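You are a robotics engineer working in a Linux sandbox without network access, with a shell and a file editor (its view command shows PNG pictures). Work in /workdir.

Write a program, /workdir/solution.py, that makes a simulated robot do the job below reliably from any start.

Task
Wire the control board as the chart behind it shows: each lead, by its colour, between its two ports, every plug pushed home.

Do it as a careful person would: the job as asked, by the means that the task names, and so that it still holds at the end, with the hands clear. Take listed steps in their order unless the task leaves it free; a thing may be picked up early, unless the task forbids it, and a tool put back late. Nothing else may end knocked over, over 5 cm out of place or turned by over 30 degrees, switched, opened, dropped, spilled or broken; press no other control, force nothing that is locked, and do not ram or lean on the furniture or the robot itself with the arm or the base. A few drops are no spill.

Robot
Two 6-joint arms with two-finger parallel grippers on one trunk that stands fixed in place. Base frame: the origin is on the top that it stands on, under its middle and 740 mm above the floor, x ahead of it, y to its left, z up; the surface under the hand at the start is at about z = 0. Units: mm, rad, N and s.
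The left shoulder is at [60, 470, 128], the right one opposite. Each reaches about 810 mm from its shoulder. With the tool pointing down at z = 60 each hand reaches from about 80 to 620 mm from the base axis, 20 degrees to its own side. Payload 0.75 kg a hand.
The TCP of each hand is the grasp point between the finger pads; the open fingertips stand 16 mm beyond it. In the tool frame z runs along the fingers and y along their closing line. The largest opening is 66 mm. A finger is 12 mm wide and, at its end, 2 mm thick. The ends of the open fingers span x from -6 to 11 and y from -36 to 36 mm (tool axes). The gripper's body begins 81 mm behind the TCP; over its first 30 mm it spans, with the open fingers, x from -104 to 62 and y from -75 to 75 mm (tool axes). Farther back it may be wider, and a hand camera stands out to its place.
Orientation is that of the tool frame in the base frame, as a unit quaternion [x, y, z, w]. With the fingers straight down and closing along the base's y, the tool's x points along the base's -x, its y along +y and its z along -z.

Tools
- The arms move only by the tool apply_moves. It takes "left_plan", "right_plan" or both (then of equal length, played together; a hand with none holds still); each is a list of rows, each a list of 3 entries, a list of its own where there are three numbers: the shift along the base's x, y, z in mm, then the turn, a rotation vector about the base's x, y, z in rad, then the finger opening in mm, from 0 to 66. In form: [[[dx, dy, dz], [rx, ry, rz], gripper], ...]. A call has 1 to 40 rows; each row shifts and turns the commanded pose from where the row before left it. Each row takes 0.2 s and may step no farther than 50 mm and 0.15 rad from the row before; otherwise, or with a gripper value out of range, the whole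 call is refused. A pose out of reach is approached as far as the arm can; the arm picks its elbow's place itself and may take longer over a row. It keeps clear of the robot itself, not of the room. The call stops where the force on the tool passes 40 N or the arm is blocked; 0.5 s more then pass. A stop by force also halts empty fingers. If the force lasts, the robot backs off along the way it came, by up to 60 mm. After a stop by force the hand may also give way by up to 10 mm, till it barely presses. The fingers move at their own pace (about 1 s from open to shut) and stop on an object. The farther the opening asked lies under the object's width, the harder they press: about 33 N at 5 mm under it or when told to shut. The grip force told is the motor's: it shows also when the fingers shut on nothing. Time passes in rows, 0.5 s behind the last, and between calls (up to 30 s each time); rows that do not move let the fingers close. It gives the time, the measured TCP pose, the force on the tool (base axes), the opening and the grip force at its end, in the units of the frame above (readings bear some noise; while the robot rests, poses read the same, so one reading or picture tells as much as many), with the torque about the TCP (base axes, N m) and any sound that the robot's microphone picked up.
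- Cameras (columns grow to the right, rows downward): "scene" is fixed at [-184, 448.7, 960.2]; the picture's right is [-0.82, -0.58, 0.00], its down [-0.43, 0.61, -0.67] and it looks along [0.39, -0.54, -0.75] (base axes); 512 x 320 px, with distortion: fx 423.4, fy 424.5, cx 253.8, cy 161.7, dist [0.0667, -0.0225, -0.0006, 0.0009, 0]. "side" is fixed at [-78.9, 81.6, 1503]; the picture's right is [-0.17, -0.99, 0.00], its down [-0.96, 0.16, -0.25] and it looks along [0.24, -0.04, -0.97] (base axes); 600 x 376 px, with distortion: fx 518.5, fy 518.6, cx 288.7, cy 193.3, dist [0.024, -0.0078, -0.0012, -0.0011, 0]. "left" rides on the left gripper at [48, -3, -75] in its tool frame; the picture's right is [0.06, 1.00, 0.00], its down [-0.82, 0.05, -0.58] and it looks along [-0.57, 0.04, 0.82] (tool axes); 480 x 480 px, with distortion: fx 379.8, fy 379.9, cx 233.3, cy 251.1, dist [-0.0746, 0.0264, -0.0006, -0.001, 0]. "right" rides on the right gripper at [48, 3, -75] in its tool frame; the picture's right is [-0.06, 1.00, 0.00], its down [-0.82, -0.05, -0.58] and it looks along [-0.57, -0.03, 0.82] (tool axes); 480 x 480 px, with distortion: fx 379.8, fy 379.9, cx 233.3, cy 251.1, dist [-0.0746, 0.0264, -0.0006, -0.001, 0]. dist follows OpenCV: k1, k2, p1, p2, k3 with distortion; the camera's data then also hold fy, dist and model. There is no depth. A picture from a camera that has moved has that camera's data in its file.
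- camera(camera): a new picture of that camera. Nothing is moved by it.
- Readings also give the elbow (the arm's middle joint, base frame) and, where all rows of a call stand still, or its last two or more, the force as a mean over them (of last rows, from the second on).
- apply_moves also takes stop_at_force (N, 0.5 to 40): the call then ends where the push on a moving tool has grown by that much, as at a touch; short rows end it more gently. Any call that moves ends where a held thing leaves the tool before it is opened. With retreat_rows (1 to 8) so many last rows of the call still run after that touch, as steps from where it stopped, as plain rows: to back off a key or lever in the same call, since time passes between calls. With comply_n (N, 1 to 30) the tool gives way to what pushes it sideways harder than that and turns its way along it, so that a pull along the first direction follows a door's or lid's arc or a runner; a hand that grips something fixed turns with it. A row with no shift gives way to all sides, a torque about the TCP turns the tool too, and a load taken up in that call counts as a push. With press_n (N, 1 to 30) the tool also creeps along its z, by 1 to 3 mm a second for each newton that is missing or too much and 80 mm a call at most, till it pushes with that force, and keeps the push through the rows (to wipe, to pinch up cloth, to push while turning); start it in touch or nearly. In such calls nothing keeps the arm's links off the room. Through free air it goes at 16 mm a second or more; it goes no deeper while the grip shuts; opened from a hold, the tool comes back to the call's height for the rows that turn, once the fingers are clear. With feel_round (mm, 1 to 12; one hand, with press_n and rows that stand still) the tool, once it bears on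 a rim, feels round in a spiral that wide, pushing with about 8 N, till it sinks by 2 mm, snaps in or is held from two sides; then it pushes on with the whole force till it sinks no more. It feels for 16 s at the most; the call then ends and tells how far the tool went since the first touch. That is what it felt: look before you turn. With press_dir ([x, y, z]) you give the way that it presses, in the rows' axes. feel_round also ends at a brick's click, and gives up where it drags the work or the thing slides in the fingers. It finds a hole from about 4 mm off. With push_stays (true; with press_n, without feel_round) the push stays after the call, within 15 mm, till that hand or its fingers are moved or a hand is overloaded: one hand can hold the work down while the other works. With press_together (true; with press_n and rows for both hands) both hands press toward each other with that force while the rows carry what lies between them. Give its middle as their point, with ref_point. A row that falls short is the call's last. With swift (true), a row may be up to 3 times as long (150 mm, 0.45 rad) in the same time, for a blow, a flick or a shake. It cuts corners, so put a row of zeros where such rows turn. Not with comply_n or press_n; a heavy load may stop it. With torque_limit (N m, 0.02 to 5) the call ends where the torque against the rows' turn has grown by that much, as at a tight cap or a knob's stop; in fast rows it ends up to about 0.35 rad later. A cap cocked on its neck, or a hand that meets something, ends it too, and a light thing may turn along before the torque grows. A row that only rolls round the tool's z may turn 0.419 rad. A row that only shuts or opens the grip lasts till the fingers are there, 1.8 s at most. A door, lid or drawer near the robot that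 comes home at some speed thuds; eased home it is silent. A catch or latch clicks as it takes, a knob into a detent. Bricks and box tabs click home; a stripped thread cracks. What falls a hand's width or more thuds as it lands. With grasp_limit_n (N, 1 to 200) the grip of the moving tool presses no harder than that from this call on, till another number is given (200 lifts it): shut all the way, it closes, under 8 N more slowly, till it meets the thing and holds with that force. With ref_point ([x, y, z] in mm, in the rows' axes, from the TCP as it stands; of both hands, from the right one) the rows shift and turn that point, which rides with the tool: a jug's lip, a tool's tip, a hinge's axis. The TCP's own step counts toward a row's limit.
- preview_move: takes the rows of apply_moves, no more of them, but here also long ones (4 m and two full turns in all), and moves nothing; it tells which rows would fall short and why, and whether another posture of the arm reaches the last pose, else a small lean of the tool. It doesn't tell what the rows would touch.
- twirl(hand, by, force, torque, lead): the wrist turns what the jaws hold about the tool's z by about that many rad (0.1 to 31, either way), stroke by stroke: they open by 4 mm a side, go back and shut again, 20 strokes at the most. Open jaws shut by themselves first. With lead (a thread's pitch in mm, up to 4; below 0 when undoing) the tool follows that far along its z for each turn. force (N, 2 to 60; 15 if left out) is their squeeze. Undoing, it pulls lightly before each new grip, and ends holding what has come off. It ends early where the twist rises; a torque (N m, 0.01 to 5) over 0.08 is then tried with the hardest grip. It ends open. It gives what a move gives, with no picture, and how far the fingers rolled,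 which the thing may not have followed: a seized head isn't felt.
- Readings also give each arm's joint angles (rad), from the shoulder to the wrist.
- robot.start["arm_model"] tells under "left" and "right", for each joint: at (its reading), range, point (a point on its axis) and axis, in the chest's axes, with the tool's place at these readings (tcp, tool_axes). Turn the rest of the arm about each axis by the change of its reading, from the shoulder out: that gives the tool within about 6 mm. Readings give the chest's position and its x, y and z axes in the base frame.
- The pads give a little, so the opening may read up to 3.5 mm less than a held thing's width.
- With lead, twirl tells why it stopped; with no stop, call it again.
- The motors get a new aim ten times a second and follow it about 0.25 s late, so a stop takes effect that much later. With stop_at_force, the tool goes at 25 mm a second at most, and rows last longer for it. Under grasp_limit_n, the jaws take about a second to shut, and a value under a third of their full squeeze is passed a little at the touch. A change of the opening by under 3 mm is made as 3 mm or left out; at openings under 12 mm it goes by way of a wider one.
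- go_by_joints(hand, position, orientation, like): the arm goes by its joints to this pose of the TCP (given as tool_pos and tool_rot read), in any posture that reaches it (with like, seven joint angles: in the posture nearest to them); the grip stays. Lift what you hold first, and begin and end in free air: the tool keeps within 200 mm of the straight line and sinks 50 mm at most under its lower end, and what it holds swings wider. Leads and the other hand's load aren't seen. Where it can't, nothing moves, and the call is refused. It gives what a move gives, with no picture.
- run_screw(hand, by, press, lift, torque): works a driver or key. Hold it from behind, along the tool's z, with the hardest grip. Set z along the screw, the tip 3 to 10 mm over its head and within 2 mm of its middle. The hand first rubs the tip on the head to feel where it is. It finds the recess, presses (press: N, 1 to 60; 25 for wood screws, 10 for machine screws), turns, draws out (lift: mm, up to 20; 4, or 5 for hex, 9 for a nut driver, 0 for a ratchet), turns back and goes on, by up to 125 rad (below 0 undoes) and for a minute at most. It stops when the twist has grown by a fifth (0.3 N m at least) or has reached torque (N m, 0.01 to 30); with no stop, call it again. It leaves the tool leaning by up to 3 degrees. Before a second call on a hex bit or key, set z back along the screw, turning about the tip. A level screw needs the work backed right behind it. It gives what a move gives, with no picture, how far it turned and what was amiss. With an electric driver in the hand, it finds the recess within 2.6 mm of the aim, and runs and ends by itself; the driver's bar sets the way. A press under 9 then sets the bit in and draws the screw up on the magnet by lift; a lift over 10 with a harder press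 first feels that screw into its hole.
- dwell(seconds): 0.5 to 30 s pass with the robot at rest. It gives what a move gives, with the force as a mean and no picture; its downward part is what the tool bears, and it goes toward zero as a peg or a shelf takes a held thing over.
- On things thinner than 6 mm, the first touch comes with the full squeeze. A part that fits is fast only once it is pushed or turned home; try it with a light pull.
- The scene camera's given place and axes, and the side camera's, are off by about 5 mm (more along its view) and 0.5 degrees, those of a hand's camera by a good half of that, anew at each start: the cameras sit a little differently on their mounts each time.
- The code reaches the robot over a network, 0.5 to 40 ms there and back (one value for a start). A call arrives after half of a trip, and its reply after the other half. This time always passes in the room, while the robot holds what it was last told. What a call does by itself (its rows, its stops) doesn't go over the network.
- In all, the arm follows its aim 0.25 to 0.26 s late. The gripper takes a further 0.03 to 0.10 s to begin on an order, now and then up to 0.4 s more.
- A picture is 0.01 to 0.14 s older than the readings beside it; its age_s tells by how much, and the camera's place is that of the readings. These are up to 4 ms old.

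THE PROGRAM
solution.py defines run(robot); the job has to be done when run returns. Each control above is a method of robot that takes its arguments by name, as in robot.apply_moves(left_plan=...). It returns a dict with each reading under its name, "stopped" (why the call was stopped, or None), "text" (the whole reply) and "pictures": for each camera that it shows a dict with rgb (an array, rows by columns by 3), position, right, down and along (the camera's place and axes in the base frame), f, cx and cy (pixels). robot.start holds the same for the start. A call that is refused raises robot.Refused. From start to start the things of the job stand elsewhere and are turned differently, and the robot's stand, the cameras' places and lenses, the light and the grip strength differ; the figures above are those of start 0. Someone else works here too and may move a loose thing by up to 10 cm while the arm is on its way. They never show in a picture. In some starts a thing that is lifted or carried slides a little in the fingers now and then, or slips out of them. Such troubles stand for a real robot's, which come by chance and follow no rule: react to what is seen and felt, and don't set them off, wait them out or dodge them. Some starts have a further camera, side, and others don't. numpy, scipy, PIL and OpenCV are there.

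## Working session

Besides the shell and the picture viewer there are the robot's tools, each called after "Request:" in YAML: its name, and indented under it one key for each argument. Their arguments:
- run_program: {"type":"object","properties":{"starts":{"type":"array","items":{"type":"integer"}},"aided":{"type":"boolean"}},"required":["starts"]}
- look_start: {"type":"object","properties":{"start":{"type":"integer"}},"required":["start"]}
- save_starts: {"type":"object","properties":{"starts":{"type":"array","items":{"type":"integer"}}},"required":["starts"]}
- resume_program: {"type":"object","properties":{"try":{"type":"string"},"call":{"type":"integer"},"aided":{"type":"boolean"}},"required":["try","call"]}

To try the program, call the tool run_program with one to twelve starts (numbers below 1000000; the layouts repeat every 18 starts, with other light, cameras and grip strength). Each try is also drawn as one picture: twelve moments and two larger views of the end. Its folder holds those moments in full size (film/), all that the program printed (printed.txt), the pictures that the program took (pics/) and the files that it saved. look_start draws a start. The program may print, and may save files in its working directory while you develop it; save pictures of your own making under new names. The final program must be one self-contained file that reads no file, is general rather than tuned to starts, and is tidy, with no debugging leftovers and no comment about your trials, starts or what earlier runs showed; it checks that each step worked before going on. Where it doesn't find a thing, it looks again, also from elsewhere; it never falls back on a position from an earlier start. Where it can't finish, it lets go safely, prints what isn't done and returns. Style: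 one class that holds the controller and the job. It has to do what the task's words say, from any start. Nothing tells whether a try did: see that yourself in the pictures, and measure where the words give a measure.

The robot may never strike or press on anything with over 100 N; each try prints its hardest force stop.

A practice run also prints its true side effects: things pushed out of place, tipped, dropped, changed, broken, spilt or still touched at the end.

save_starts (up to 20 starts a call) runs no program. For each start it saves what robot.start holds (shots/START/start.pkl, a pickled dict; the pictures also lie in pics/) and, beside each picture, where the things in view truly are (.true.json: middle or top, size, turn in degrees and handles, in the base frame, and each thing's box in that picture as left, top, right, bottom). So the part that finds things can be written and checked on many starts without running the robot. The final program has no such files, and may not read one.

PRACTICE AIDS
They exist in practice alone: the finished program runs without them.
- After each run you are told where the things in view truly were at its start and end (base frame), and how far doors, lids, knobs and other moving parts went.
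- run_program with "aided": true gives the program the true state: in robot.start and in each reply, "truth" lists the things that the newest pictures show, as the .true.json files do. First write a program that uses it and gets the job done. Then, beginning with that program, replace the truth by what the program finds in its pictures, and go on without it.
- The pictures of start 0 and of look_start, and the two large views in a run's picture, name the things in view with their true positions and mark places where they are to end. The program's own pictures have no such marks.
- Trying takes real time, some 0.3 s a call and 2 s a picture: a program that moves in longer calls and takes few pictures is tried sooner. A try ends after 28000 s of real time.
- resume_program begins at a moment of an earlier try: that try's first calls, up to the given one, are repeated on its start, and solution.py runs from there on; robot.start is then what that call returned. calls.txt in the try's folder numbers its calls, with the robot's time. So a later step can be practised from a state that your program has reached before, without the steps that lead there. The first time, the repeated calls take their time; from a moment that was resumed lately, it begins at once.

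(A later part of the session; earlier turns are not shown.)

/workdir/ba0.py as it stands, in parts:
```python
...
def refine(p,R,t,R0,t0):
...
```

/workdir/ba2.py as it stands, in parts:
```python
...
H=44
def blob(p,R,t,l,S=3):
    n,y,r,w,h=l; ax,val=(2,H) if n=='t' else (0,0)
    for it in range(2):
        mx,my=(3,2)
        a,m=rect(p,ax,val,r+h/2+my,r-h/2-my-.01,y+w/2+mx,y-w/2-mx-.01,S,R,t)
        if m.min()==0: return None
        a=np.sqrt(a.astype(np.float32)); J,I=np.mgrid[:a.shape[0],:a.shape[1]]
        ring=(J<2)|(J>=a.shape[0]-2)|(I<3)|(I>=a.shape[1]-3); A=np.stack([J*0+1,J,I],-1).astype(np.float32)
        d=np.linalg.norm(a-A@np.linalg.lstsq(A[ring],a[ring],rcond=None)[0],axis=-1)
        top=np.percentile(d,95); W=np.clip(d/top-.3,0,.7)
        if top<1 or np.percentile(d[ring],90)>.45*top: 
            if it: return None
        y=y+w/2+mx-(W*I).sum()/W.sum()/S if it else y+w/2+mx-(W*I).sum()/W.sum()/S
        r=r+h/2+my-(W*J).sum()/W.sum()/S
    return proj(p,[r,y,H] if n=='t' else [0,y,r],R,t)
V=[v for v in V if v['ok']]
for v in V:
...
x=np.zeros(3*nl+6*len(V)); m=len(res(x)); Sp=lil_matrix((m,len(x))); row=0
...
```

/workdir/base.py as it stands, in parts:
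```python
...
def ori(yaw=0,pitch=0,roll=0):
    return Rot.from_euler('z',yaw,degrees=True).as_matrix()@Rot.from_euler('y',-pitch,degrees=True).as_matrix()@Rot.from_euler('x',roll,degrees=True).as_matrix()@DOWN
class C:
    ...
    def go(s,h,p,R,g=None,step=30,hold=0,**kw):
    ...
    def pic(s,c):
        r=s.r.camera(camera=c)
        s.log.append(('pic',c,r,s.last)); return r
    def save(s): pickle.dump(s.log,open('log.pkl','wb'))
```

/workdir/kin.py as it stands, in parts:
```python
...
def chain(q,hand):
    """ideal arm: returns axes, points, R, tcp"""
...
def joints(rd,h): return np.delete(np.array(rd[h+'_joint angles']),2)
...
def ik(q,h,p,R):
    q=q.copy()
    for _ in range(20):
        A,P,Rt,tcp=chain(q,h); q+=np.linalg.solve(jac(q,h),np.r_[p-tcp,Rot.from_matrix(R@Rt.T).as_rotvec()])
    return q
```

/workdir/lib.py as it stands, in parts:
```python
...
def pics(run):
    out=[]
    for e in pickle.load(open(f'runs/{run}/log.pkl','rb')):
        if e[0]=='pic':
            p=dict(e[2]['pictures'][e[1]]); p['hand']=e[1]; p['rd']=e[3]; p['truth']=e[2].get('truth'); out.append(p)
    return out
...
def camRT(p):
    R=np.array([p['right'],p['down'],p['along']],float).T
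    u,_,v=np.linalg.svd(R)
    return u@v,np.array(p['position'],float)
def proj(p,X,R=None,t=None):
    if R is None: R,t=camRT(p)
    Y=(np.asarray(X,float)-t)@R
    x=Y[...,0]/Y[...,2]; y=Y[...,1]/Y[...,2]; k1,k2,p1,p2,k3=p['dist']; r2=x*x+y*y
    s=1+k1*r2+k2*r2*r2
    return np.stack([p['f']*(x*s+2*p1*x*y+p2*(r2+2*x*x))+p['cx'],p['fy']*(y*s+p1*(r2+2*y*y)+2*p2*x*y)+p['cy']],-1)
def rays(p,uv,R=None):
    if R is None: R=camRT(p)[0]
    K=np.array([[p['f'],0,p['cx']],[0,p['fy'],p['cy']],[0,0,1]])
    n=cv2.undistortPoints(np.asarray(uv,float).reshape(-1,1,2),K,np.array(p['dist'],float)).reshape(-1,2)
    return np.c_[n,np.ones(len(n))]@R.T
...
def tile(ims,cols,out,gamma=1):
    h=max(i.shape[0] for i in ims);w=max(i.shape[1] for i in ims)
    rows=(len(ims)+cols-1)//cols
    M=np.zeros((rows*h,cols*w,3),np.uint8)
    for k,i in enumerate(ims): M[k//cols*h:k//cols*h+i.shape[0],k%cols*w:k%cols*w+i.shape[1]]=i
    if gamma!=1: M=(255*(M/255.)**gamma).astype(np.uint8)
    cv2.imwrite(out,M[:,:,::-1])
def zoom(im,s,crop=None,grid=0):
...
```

```bash
cd /workdir; cat base.py > solution.py; sed -n '2,/^if __name__/p' kin.py | grep -v '^if __name__' >> solution.py; sed -n '/^def jac/,$p' kin.py >> solution.py; cat >> solution.py <<'E'
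def run(robot):
    c=C(robot); c.quiet=True; h='right'
    c.go('left',[300,420,220],ori())
    c.go(h,[330,-200,150],ori(0,10)); c.pic(h)
    c.go(h,[350,-200,60],ori(0,10),hold=3); c.pic(h)
    q0=ik(joints(c.last,h),h,*c.cmd[h])
    amp=np.radians([.6,1.8,-1.5,1.2,1.2,1.2])
    for u in list(np.linspace(0,-1,6)[1:])+list(np.linspace(-1,1,25)[1:])+list(np.linspace(1,-1,25)[1:]):
        A,P,R,p=chain(q0+amp*u,h); c.go(h,p,R); c.pic(h)
    # dither trials
    rng=np.random.default_rng(0)
    for k in range(12):
        q1=q0+amp*rng.uniform(-1,1,6)*.7; rows=[]; p0,R0=c.cmd[h]
        for a in [1.6,-1.4,1.2,-1.05,.9,-.75,.6,-.4,.2,0]:
            for rep in range(1+k%2):
                A,P,R,p=chain(q1+a*np.radians([.25,.9,-.7,.5,.5,.4]),h)
                rows.append([list(p-p0),list(Rot.from_matrix(R@R0.T).as_rotvec()),66]); p0,R0=p,R
        r=robot.apply_moves(right_plan=rows); c.cmd[h]=(p0,R0); c.last=r; c.log.append(('move',h,p0,R0,r)); c.pic(h)
    c.save()
E
```

```text
(no output)
```

Request:
run_program:
  starts: [0,6]

```text
start 0: the program ran to its end; ended at 87 s after 135 calls; force stops 0; side effects: none; picture: runs/004_start0/film.png
truly, at the start (base frame, mm): red lead middle [329.0, -38.0, 3.0]; red plug middle [325.0, 93.0, 6.0], turned 2.0 degrees; red plug middle [333.0, -168.0, 6.0], turned -178.0 degrees; blue lead middle [178.0, -41.0, 3.0]; blue plug middle [159.0, 90.0, 7.0], turned 8.0 degrees; blue plug middle [197.0, -172.0, 7.0], turned -172.0 degrees; white lead middle [378.0, -72.0, 3.0]; white plug middle [366.0, 58.0, 6.0], turned 5.0 degrees; white plug middle [389.0, -202.0, 6.0], turned -175.0 degrees; orange lead middle [346.0, -389.0, 3.0]; orange plug middle [346.0, -259.0, 6.0], turned 0.0 degrees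; orange plug middle [345.0, -520.0, 6.0], turned 180.0 degrees; yellow lead middle [248.0, -290.0, 3.0]; yellow plug middle [250.0, -158.0, 7.0], turned -1.0 degrees; yellow plug middle [246.0, -423.0, 7.0], turned 179.0 degrees; green lead middle [305.0, -408.0, 3.0]
truly, at the end (base frame, mm): red lead middle [329.0, -38.0, 3.0]; red plug middle [325.0, 93.0, 6.0], turned 2.0 degrees; red plug middle [333.0, -168.0, 6.0], turned -178.0 degrees; blue lead middle [178.0, -41.0, 3.0]; blue plug middle [159.0, 90.0, 7.0], turned 8.0 degrees; blue plug middle [197.0, -172.0, 7.0], turned -172.0 degrees; white lead middle [378.0, -72.0, 3.0]; white plug middle [366.0, 58.0, 6.0], turned 5.0 degrees; white plug middle [389.0, -202.0, 6.0], turned -175.0 degrees; orange lead middle [346.0, -389.0, 3.0]; orange plug middle [346.0, -259.0, 6.0], turned 0.0 degrees; orange plug middle [345.0, -520.0, 6.0], turned 180.0 degrees; yellow lead middle [248.0, -290.0, 3.0]; yellow plug middle [250.0, -158.0, 7.0], turned -1.0 degrees; yellow plug middle [246.0, -423.0, 7.0], turned 179.0 degrees; green lead middle [305.0, -408.0, 3.0]

start 6: the program ran to its end; ended at 91 s after 135 calls; force stops 0; side effects: none; picture: runs/004_start6/film.png
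truly, at the start (base frame, mm): red lead middle [291.0, 22.0, 3.0]; red plug middle [302.0, 152.0, 6.0], turned -5.0 degrees; red plug middle [279.0, -108.0, 6.0], turned 175.0 degrees; blue lead middle [245.0, 45.0, 3.0]; blue plug middle [255.0, 177.0, 7.0], turned -4.0 degrees; blue plug middle [235.0, -87.0, 7.0], turned 176.0 degrees; white lead middle [332.0, 12.0, 3.0]; white plug middle [335.0, 142.0, 6.0], turned -1.0 degrees; white plug middle [329.0, -119.0, 6.0], turned 179.0 degrees; orange lead middle [372.0, -378.0, 3.0]; orange plug middle [348.0, -250.0, 6.0], turned 10.0 degrees; orange plug middle [394.0, -507.0, 6.0], turned -170.0 degrees; yellow lead middle [257.0, -339.0, 3.0]; yellow plug middle [255.0, -206.0, 7.0], turned 1.0 degrees; yellow plug middle [258.0, -471.0, 7.0], turned -179.0 degrees; green lead middle [327.0, -340.0, 3.0]
truly, at the end (base frame, mm): red lead middle [291.0, 22.0, 3.0]; red plug middle [302.0, 152.0, 6.0], turned -5.0 degrees; red plug middle [279.0, -108.0, 6.0], turned 175.0 degrees; blue lead middle [245.0, 45.0, 3.0]; blue plug middle [255.0, 177.0, 7.0], turned -4.0 degrees; blue plug middle [235.0, -87.0, 7.0], turned 176.0 degrees; white lead middle [332.0, 12.0, 3.0]; white plug middle [335.0, 142.0, 6.0], turned -1.0 degrees; white plug middle [329.0, -119.0, 6.0], turned 179.0 degrees; orange lead middle [372.0, -378.0, 3.0]; orange plug middle [348.0, -250.0, 6.0], turned 10.0 degrees; orange plug middle [394.0, -507.0, 6.0], turned -170.0 degrees; yellow lead middle [257.0, -339.0, 3.0]; yellow plug middle [255.0, -206.0, 7.0], turned 1.0 degrees; yellow plug middle [258.0, -471.0, 7.0], turned -179.0 degrees; green lead middle [327.0, -340.0, 3.0]
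```

```bash
cd /workdir; cat > vis0.py <<'E'
from ba0 import *
from kin import *
_,X,L=pickle.load(open('ba2.pkl','rb'))
X=X.copy(); X[:,2]-=1
off=X[:,1]-np.array([l[1] for l in L]); base=off[:12].copy()
X[:12,1]-=base; X[12:24,1]-=base; X[24:36,1]-=base; X[36:,1]-=np.array([base[0],base[1:3].mean(),base[3],base[4:8].mean(),base[8],base[9:11].mean(),base[11]])
H=X[30,2]
src=open('ba2.py').read(); exec(src[src.index('def blob'):src.index('V=[v for v in V if v[\'ok\']]')])
L=[(l[0],x[1],x[0] if l[0]=='t' else x[2],l[3],l[4]) for l,x in zip(L,X)]
def pose(p,R,t,sr=.03,st=5):
    for it in range(3):
        obs=[(k,u) for k,l in enumerate(L) if abs(l[1]-t[1])<130 for u in [blob(p,R,t,l)] if u is not None]
        if len(obs)<4: return R,t,0
        k=[o[0] for o in obs]; u=np.array([o[1] for o in obs])
        def res(x): return np.r_[(proj(p,X[k],Rot.from_rotvec(x[:3]).as_matrix()@R,t+x[3:])-u).ravel()/.2,x[:3]/sr,x[3:]/st]
        o=least_squares(res,np.zeros(6),loss='soft_l1',x_scale=[.01]*3+[1]*3); R=Rot.from_rotvec(o.x[:3]).as_matrix()@R; t=t+o.x[3:]
    return R,t,len(obs)
def plot(series,out,W=900,Hh=260,cols=2):
    ims=[]; C=[(255,60,60),(0,160,0),(60,60,255),(0,0,0),(200,0,200),(0,180,180)]
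    for title,ys in series:
        im=np.full((Hh,W,3),255,np.uint8); lo=min(np.nanmin(y) for y in ys); hi=max(np.nanmax(y) for y in ys)+1e-9
        if lo<0<hi: cv2.line(im,(0,int(Hh-10-(0-lo)/(hi-lo)*(Hh-30))),(W,int(Hh-10-(0-lo)/(hi-lo)*(Hh-30))),(200,200,200))
        for y,c in zip(ys,C):
            pts=np.int32(np.c_[np.linspace(10,W-10,len(y)),Hh-10-(np.nan_to_num(np.array(y))-lo)/(hi-lo)*(Hh-30)]); cv2.polylines(im,[pts],False,c,1,cv2.LINE_AA)
            for q in pts: cv2.circle(im,tuple(int(a) for a in q),2,c,-1)
        cv2.putText(im,f'{title} [{lo:.2f},{hi:.2f}]',(5,14),0,.5,(0,0,0)); ims.append(im)
    tile(ims,cols,out)
E
python3 - <<'E'
from vis0 import *
np.set_printoptions(suppress=True,linewidth=220,precision=2)
run='004_start0'; h='right'
Lg=pickle.load(open(f'runs/{run}/log.pkl','rb')); mv=[e for e in Lg if e[0]=='move'][2:]; P=pics(run)[1:]
R0,t0=camRT(P[0]); D=Rot.from_rotvec(np.radians([3.2,0,0])).as_matrix(); t=t0-[420,-186,0]+[0,3,0]
R,t,e=refine(P[0],D@R0,t,D@R0,t); R,t,n=pose(P[0],R,t); E=(R0.T@R,R0.T@(t-t0+[420,-186,0]))
Q=[];QC=[];T=[];Er=[]
for p,e in zip(P,mv):
    R0,t0=camRT(p); R,t,n=pose(p,R0@E[0],t0-[420,-186,0]+R0@E[1]); q=joints(e[4],h); Q.append(q); QC.append(ik(q,h,e[2],e[3]))
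    o=np.array([0,0,130.]); Rr=Rot.from_quat(e[4][h+'_tool_rot']).as_matrix()
    T.append(np.r_[t+R@o+[420,-186,0],t0+R0@o,e[4][h+'_tool_pos']+Rr@[-27,-1.5,30.5]]); Er.append(Rot.from_matrix(R@R0.T).as_rotvec(degrees=True))
Q=np.degrees(Q);QC=np.degrees(QC);T=np.array(T);Er=np.array(Er)
S=[(f'j{j} cmd/read',[QC[:,j]-QC[0,j],Q[:,j]-QC[0,j]]) for j in range(6)]
S+=[('xyz'[k]+' true-cam, true-tool',[T[:,k]-T[:,3+k]-np.median(T[:,k]-T[:,3+k]),T[:,k]-T[:,6+k]-np.median(T[:,k]-T[:,6+k])]) for k in range(3)]+[('rot err',list((Er-np.median(Er,0)).T))]
plot(S,'v/a.png',W=800,Hh=220)
E
```

```text
(no output)
```

View /workdir/v/a.png

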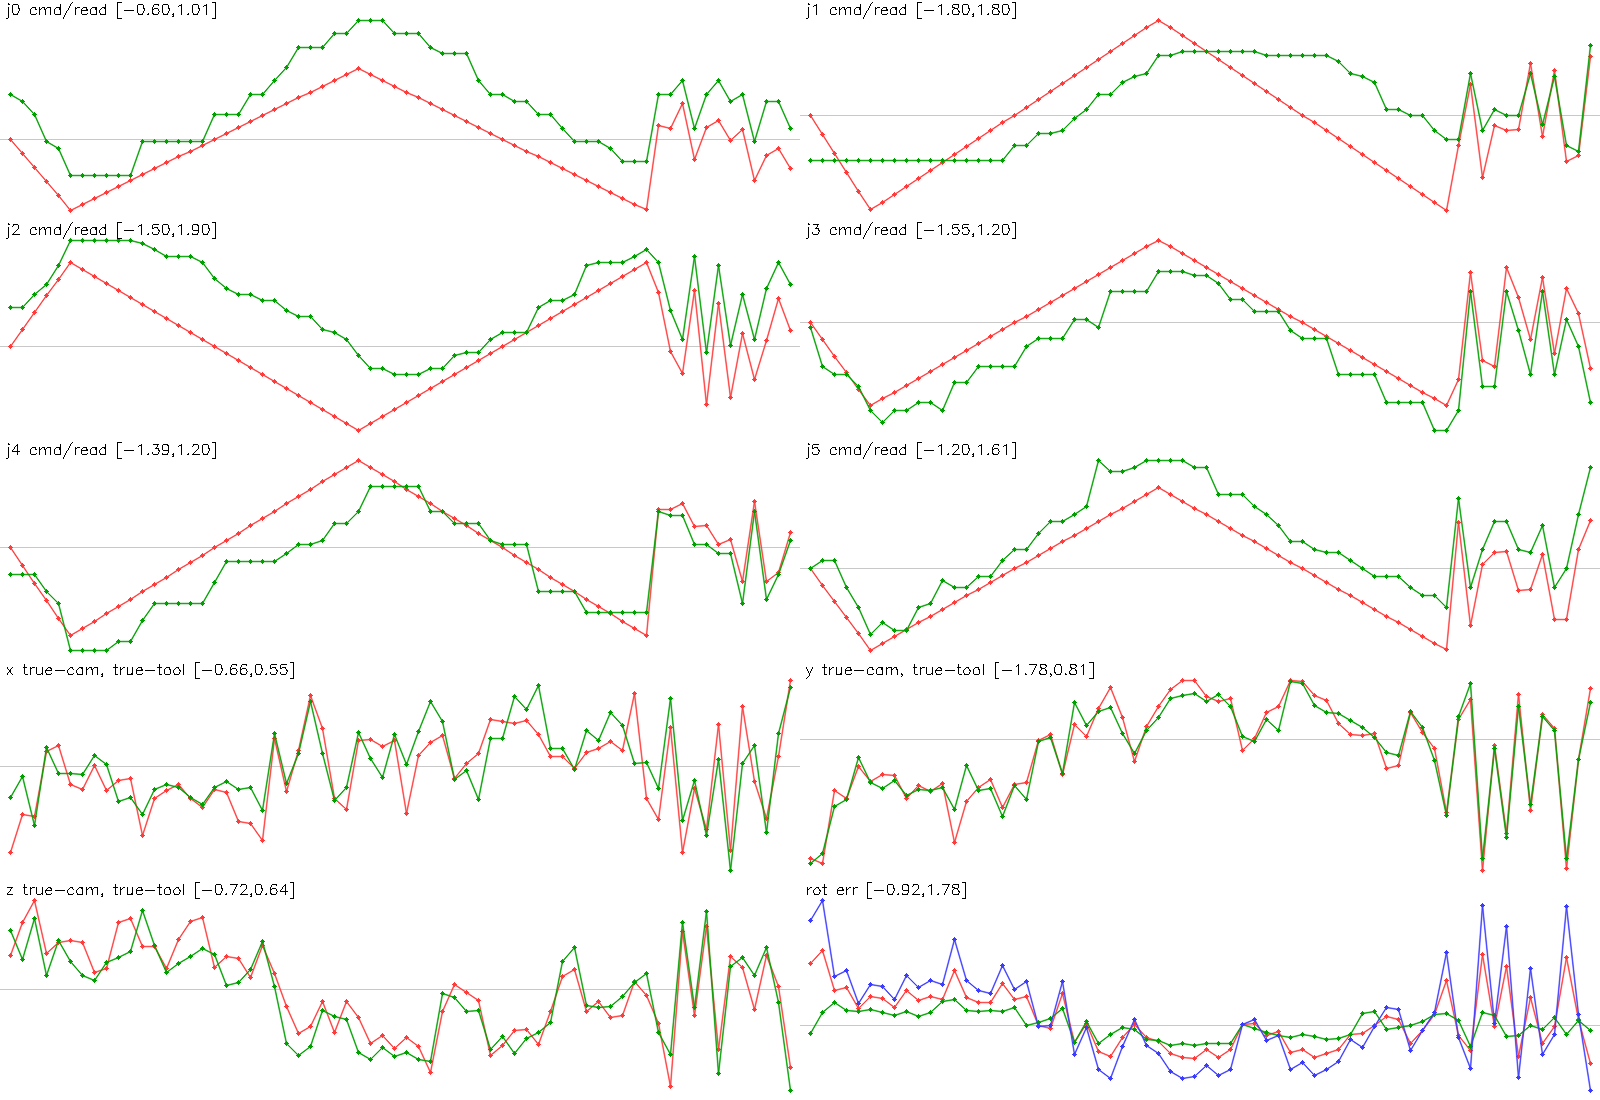

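```bash
cd /workdir; python3 - <<'E'
from vis0 import *
np.set_printoptions(suppress=True,linewidth=220,precision=2)
run='004_start0'; h='right'
P=pics(run)[1:]
R0,t0=camRT(P[0]); D=Rot.from_rotvec(np.radians([3.2,0,0])).as_matrix(); t=t0-[420,-186,0]+[0,3,0]
R,t,e=refine(P[0],D@R0,t,D@R0,t); R,t,n=pose(P[0],R,t); E=(R0.T@R,R0.T@(t-t0+[420,-186,0]))
ims=[]
for i in (1,20,30,56):
    p=P[i]; R0,t0=camRT(p); R,t,n=pose(p,R0@E[0],t0-[420,-186,0]+R0@E[1]); im=zoom(p['rgb'],3,(60,230,400,400))
    for k,l in enumerate(L):
        u=blob(p,R,t,l) if abs(l[1]-t[1])<130 else None
        if u is not None: print(k,u-proj(p,X[k],R,t),end=' '); cv2.circle(im,tuple(np.int32((u-[60,230]+.5)*3)),3,(255,0,0),-1)
    print(); ims.append(im)
tile(ims,2,'v/a.png',.7)
print(X.T)
E
```

```text
5 [-0.27 -0.52] 6 [-0.43 -0.09] 17 [-0.96  0.11] 18 [0.19 0.15] 29 [0.1  0.34] 30 [ 1.53 -0.04] 31 [-0.09 -0.21] 39 [1.33 0.06] 
5 [ 0.01 -0.19] 6 [-0.15 -0.3 ] 7 [0.11 0.17] 17 [-0.6   0.17] 18 [ 2.18 -0.15] 19 [-0.1   0.06] 29 [-0.2   0.25] 30 [1.87 0.02] 31 [-0.28 -0.1 ] 39 [2.01 0.02] 
5 [ 0.08 -0.3 ] 6 [-0.24 -0.29] 7 [-0.28  0.17] 17 [-0.69  0.11] 18 [ 0.69 -0.04] 19 [ 0.18 -0.12] 29 [-0.32  0.17] 30 [0.21 0.09] 31 [-0.07 -0.05] 39 [1.91 0.1 ] 
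5 [-0.14 -0.58] 6 [-0.82 -0.24] 17 [-1.24  0.08] 18 [ 0.34 -0.02] 29 [-0.    0.44] 30 [0.43 0.18] 31 [-0.04 -0.15] 39 [2.7  0.08] 
[[  -0.     -0.01    0.     -0.      0.01   -0.      0.      0.      0.      0.      0.      0.      0.      0.      0.      0.     -0.01   -0.      0.     -0.      0.     -0.01    0.     -0.     10.57   10.61   10.63
    10.44   10.5    10.43   10.34   10.29   10.31   10.16   10.21   10.14   28.58   28.48   28.44   28.45   28.29   28.43   28.43]
 [ 282.    223.    181.    122.     63.     21.    -21.    -63.   -122.   -181.   -223.   -282.    282.54  222.96  182.13  122.46   63.85   21.85  -21.72  -62.49 -121.84 -180.87 -222.53 -282.14  282.69  223.01  182.24
   122.59   63.86   21.5   -21.66  -62.43 -121.83 -180.85 -222.37 -282.18  283.92  202.84  121.92   -0.05 -122.8  -201.38 -280.32]
 [  20.     19.99   20.     20.     20.     20.     20.     20.     20.     20.01   20.     20.     36.3    36.29   36.31   36.02   36.11   35.93   35.88   35.83   35.89   35.88   36.05   35.95   44.27   44.27   44.27
    44.27   44.27   44.27   44.27   44.27   44.27   44.26   44.26   44.27   44.27   44.27   44.26   44.26   44.27   44.27   44.27]]
```

View /workdir/v/a.png

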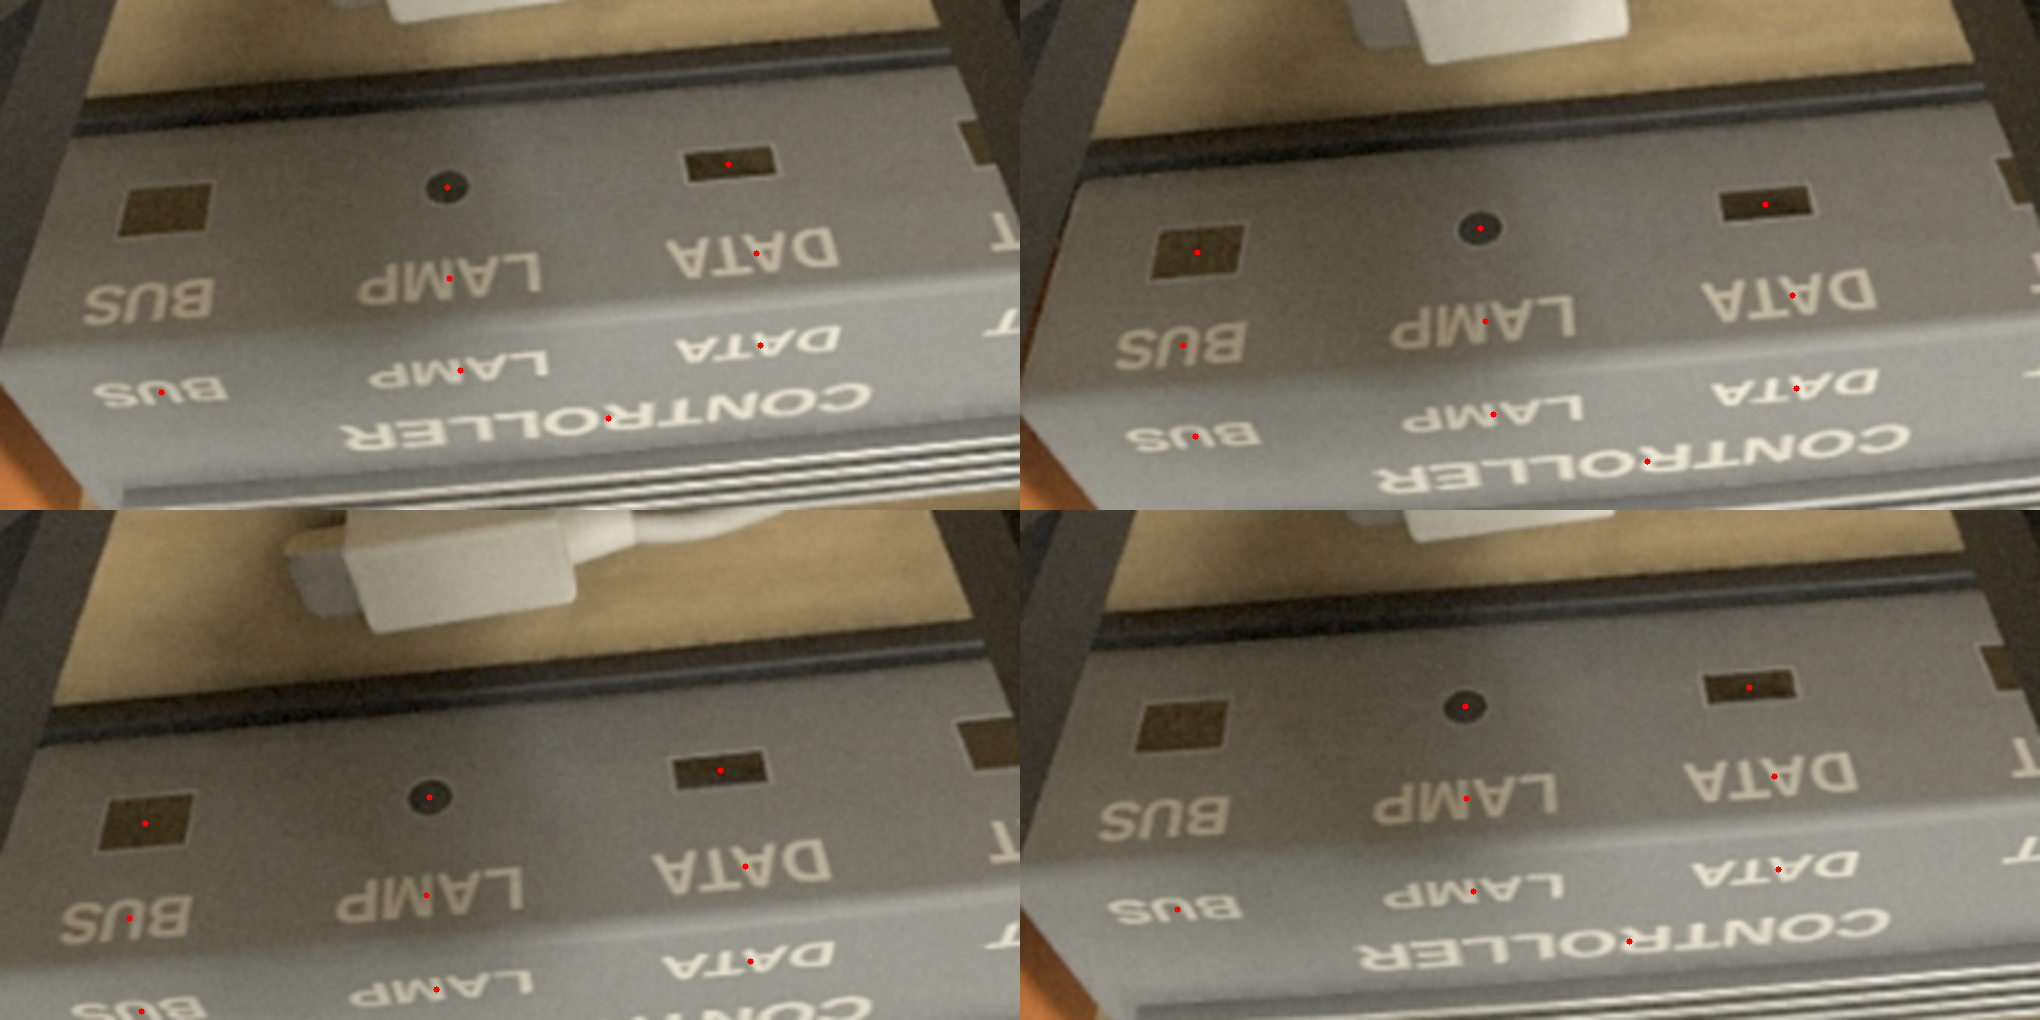

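```bash
cd /workdir; python3 - <<'E'
from lib import *
P=pics('003_start0')
for i in (23,24,25,26,27): print(P[i]['rd']['right_gripper_width'])
mx=np.max([p['rgb'] for p in P[:24]],0)
tile([zoom(mx,2,None,40),zoom(P[26]['rgb'],2,None,40)],2,'v/a.png',.55)
E
```

```text
66.0
14.5
14.5
30.4
0.0
```

View /workdir/v/a.png

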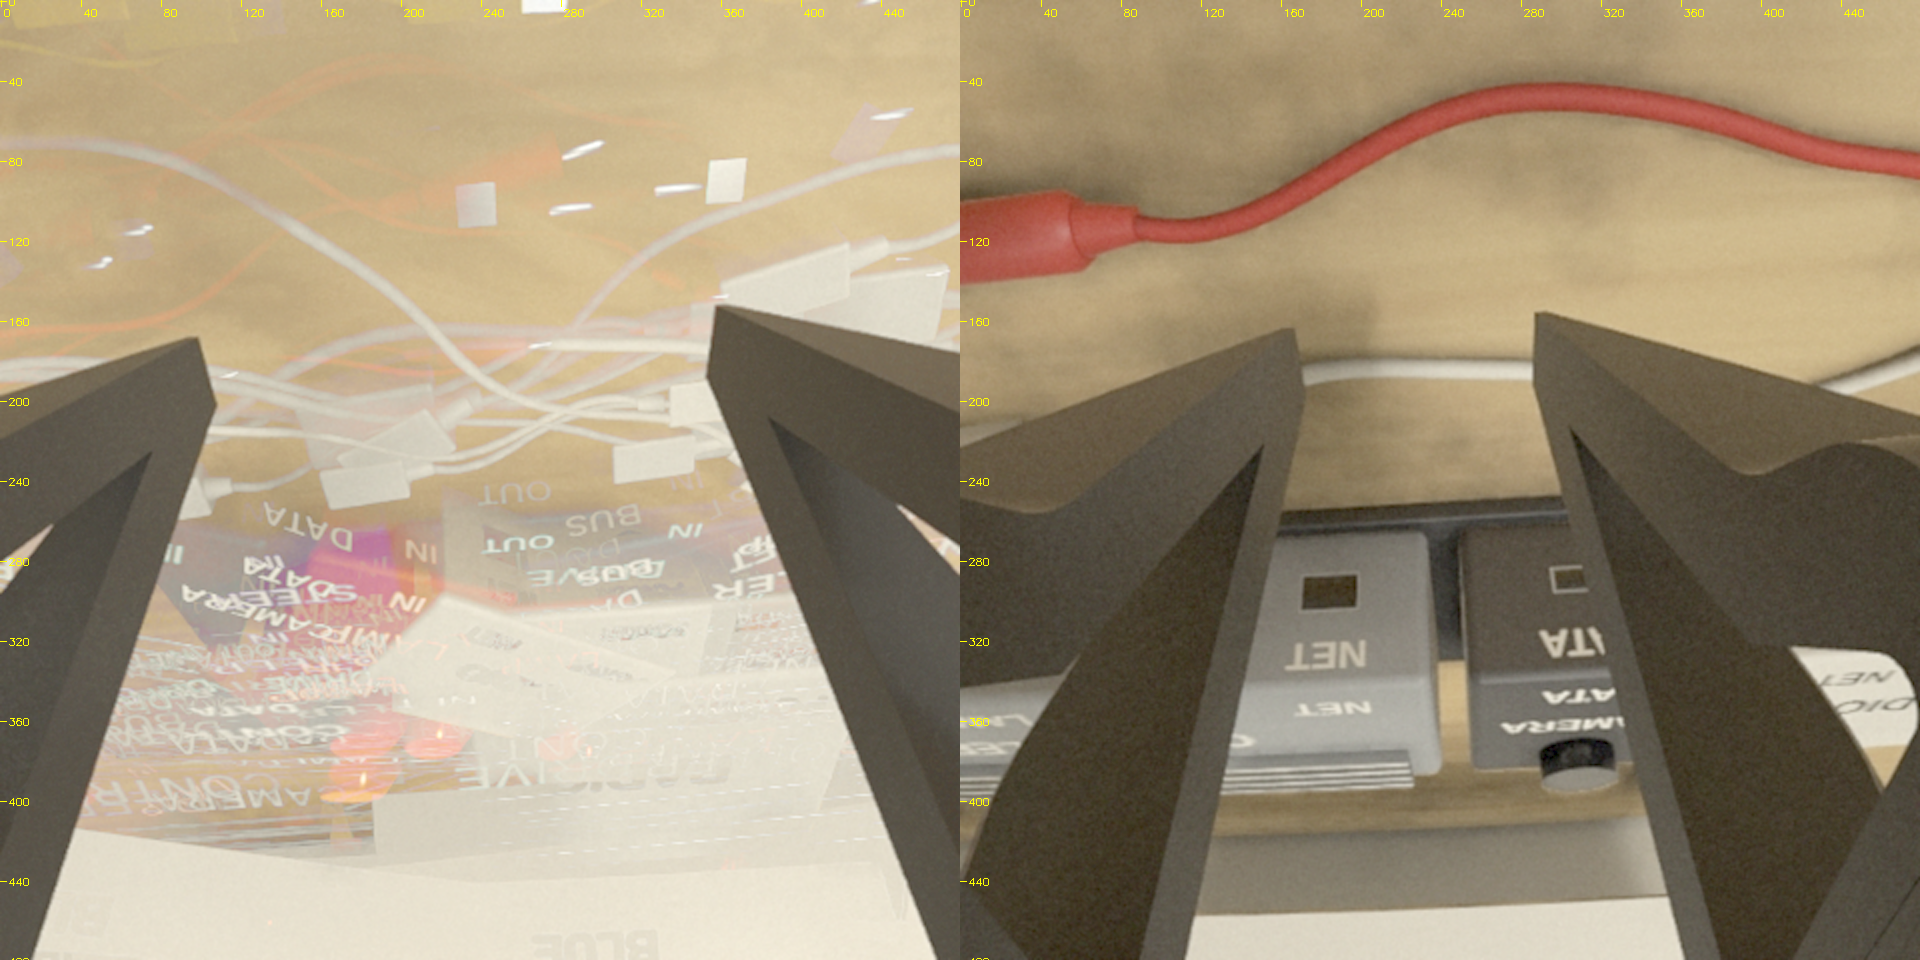

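```bash
cd /workdir; python3 - <<'E'
from lib import *
np.set_printoptions(suppress=True,linewidth=220,precision=1)
P=pics('003_start0'); p=P[0]; R,t=camRT(p); Rt=Rot.from_quat(p['rd']['right_tool_rot']).as_matrix(); Rc=Rt.T@R; tc=Rt.T@(t-p['rd']['right_tool_pos']); print(tc)
def tri(a,b,w):
    d=rays(p,[a,b],Rc); d/=np.hypot(d[:,0],d[:,2])[:,None]; s=w/(d[1,1]-d[0,1]); return (tc+d*s).tolist()
for w,prs in ((66,[((98.5,168),(357.5,152)),((108.5,201),(353,188)),((20,470),(456,448))]),(30.4,[((167,163.5),(287.5,156)),((173,197),(286.5,191)),((114,478),(374,462))])):
    for a,b in prs: print(w,np.array(tri(a,b,w)))
E
```

```text
[ 47.6   2.2 -75.8]
66 [[ 11.7 -34.7  15.5]
 [ 12.   31.3  15.6]]
66 [[  1.9 -34.6  16. ]
 [  1.9  31.4  16. ]]
66 [[-10.  -34.  -49.3]
 [ -9.5  32.  -48.2]]
30.4 [[ 11.8 -16.8  15.2]
 [ 12.   13.6  15.2]]
30.4 [[  2.  -16.8  15.8]
 [  2.   13.6  15.8]]
30.4 [[  1.8 -14.6 -55.7]
 [  2.1  15.8 -54.9]]
```

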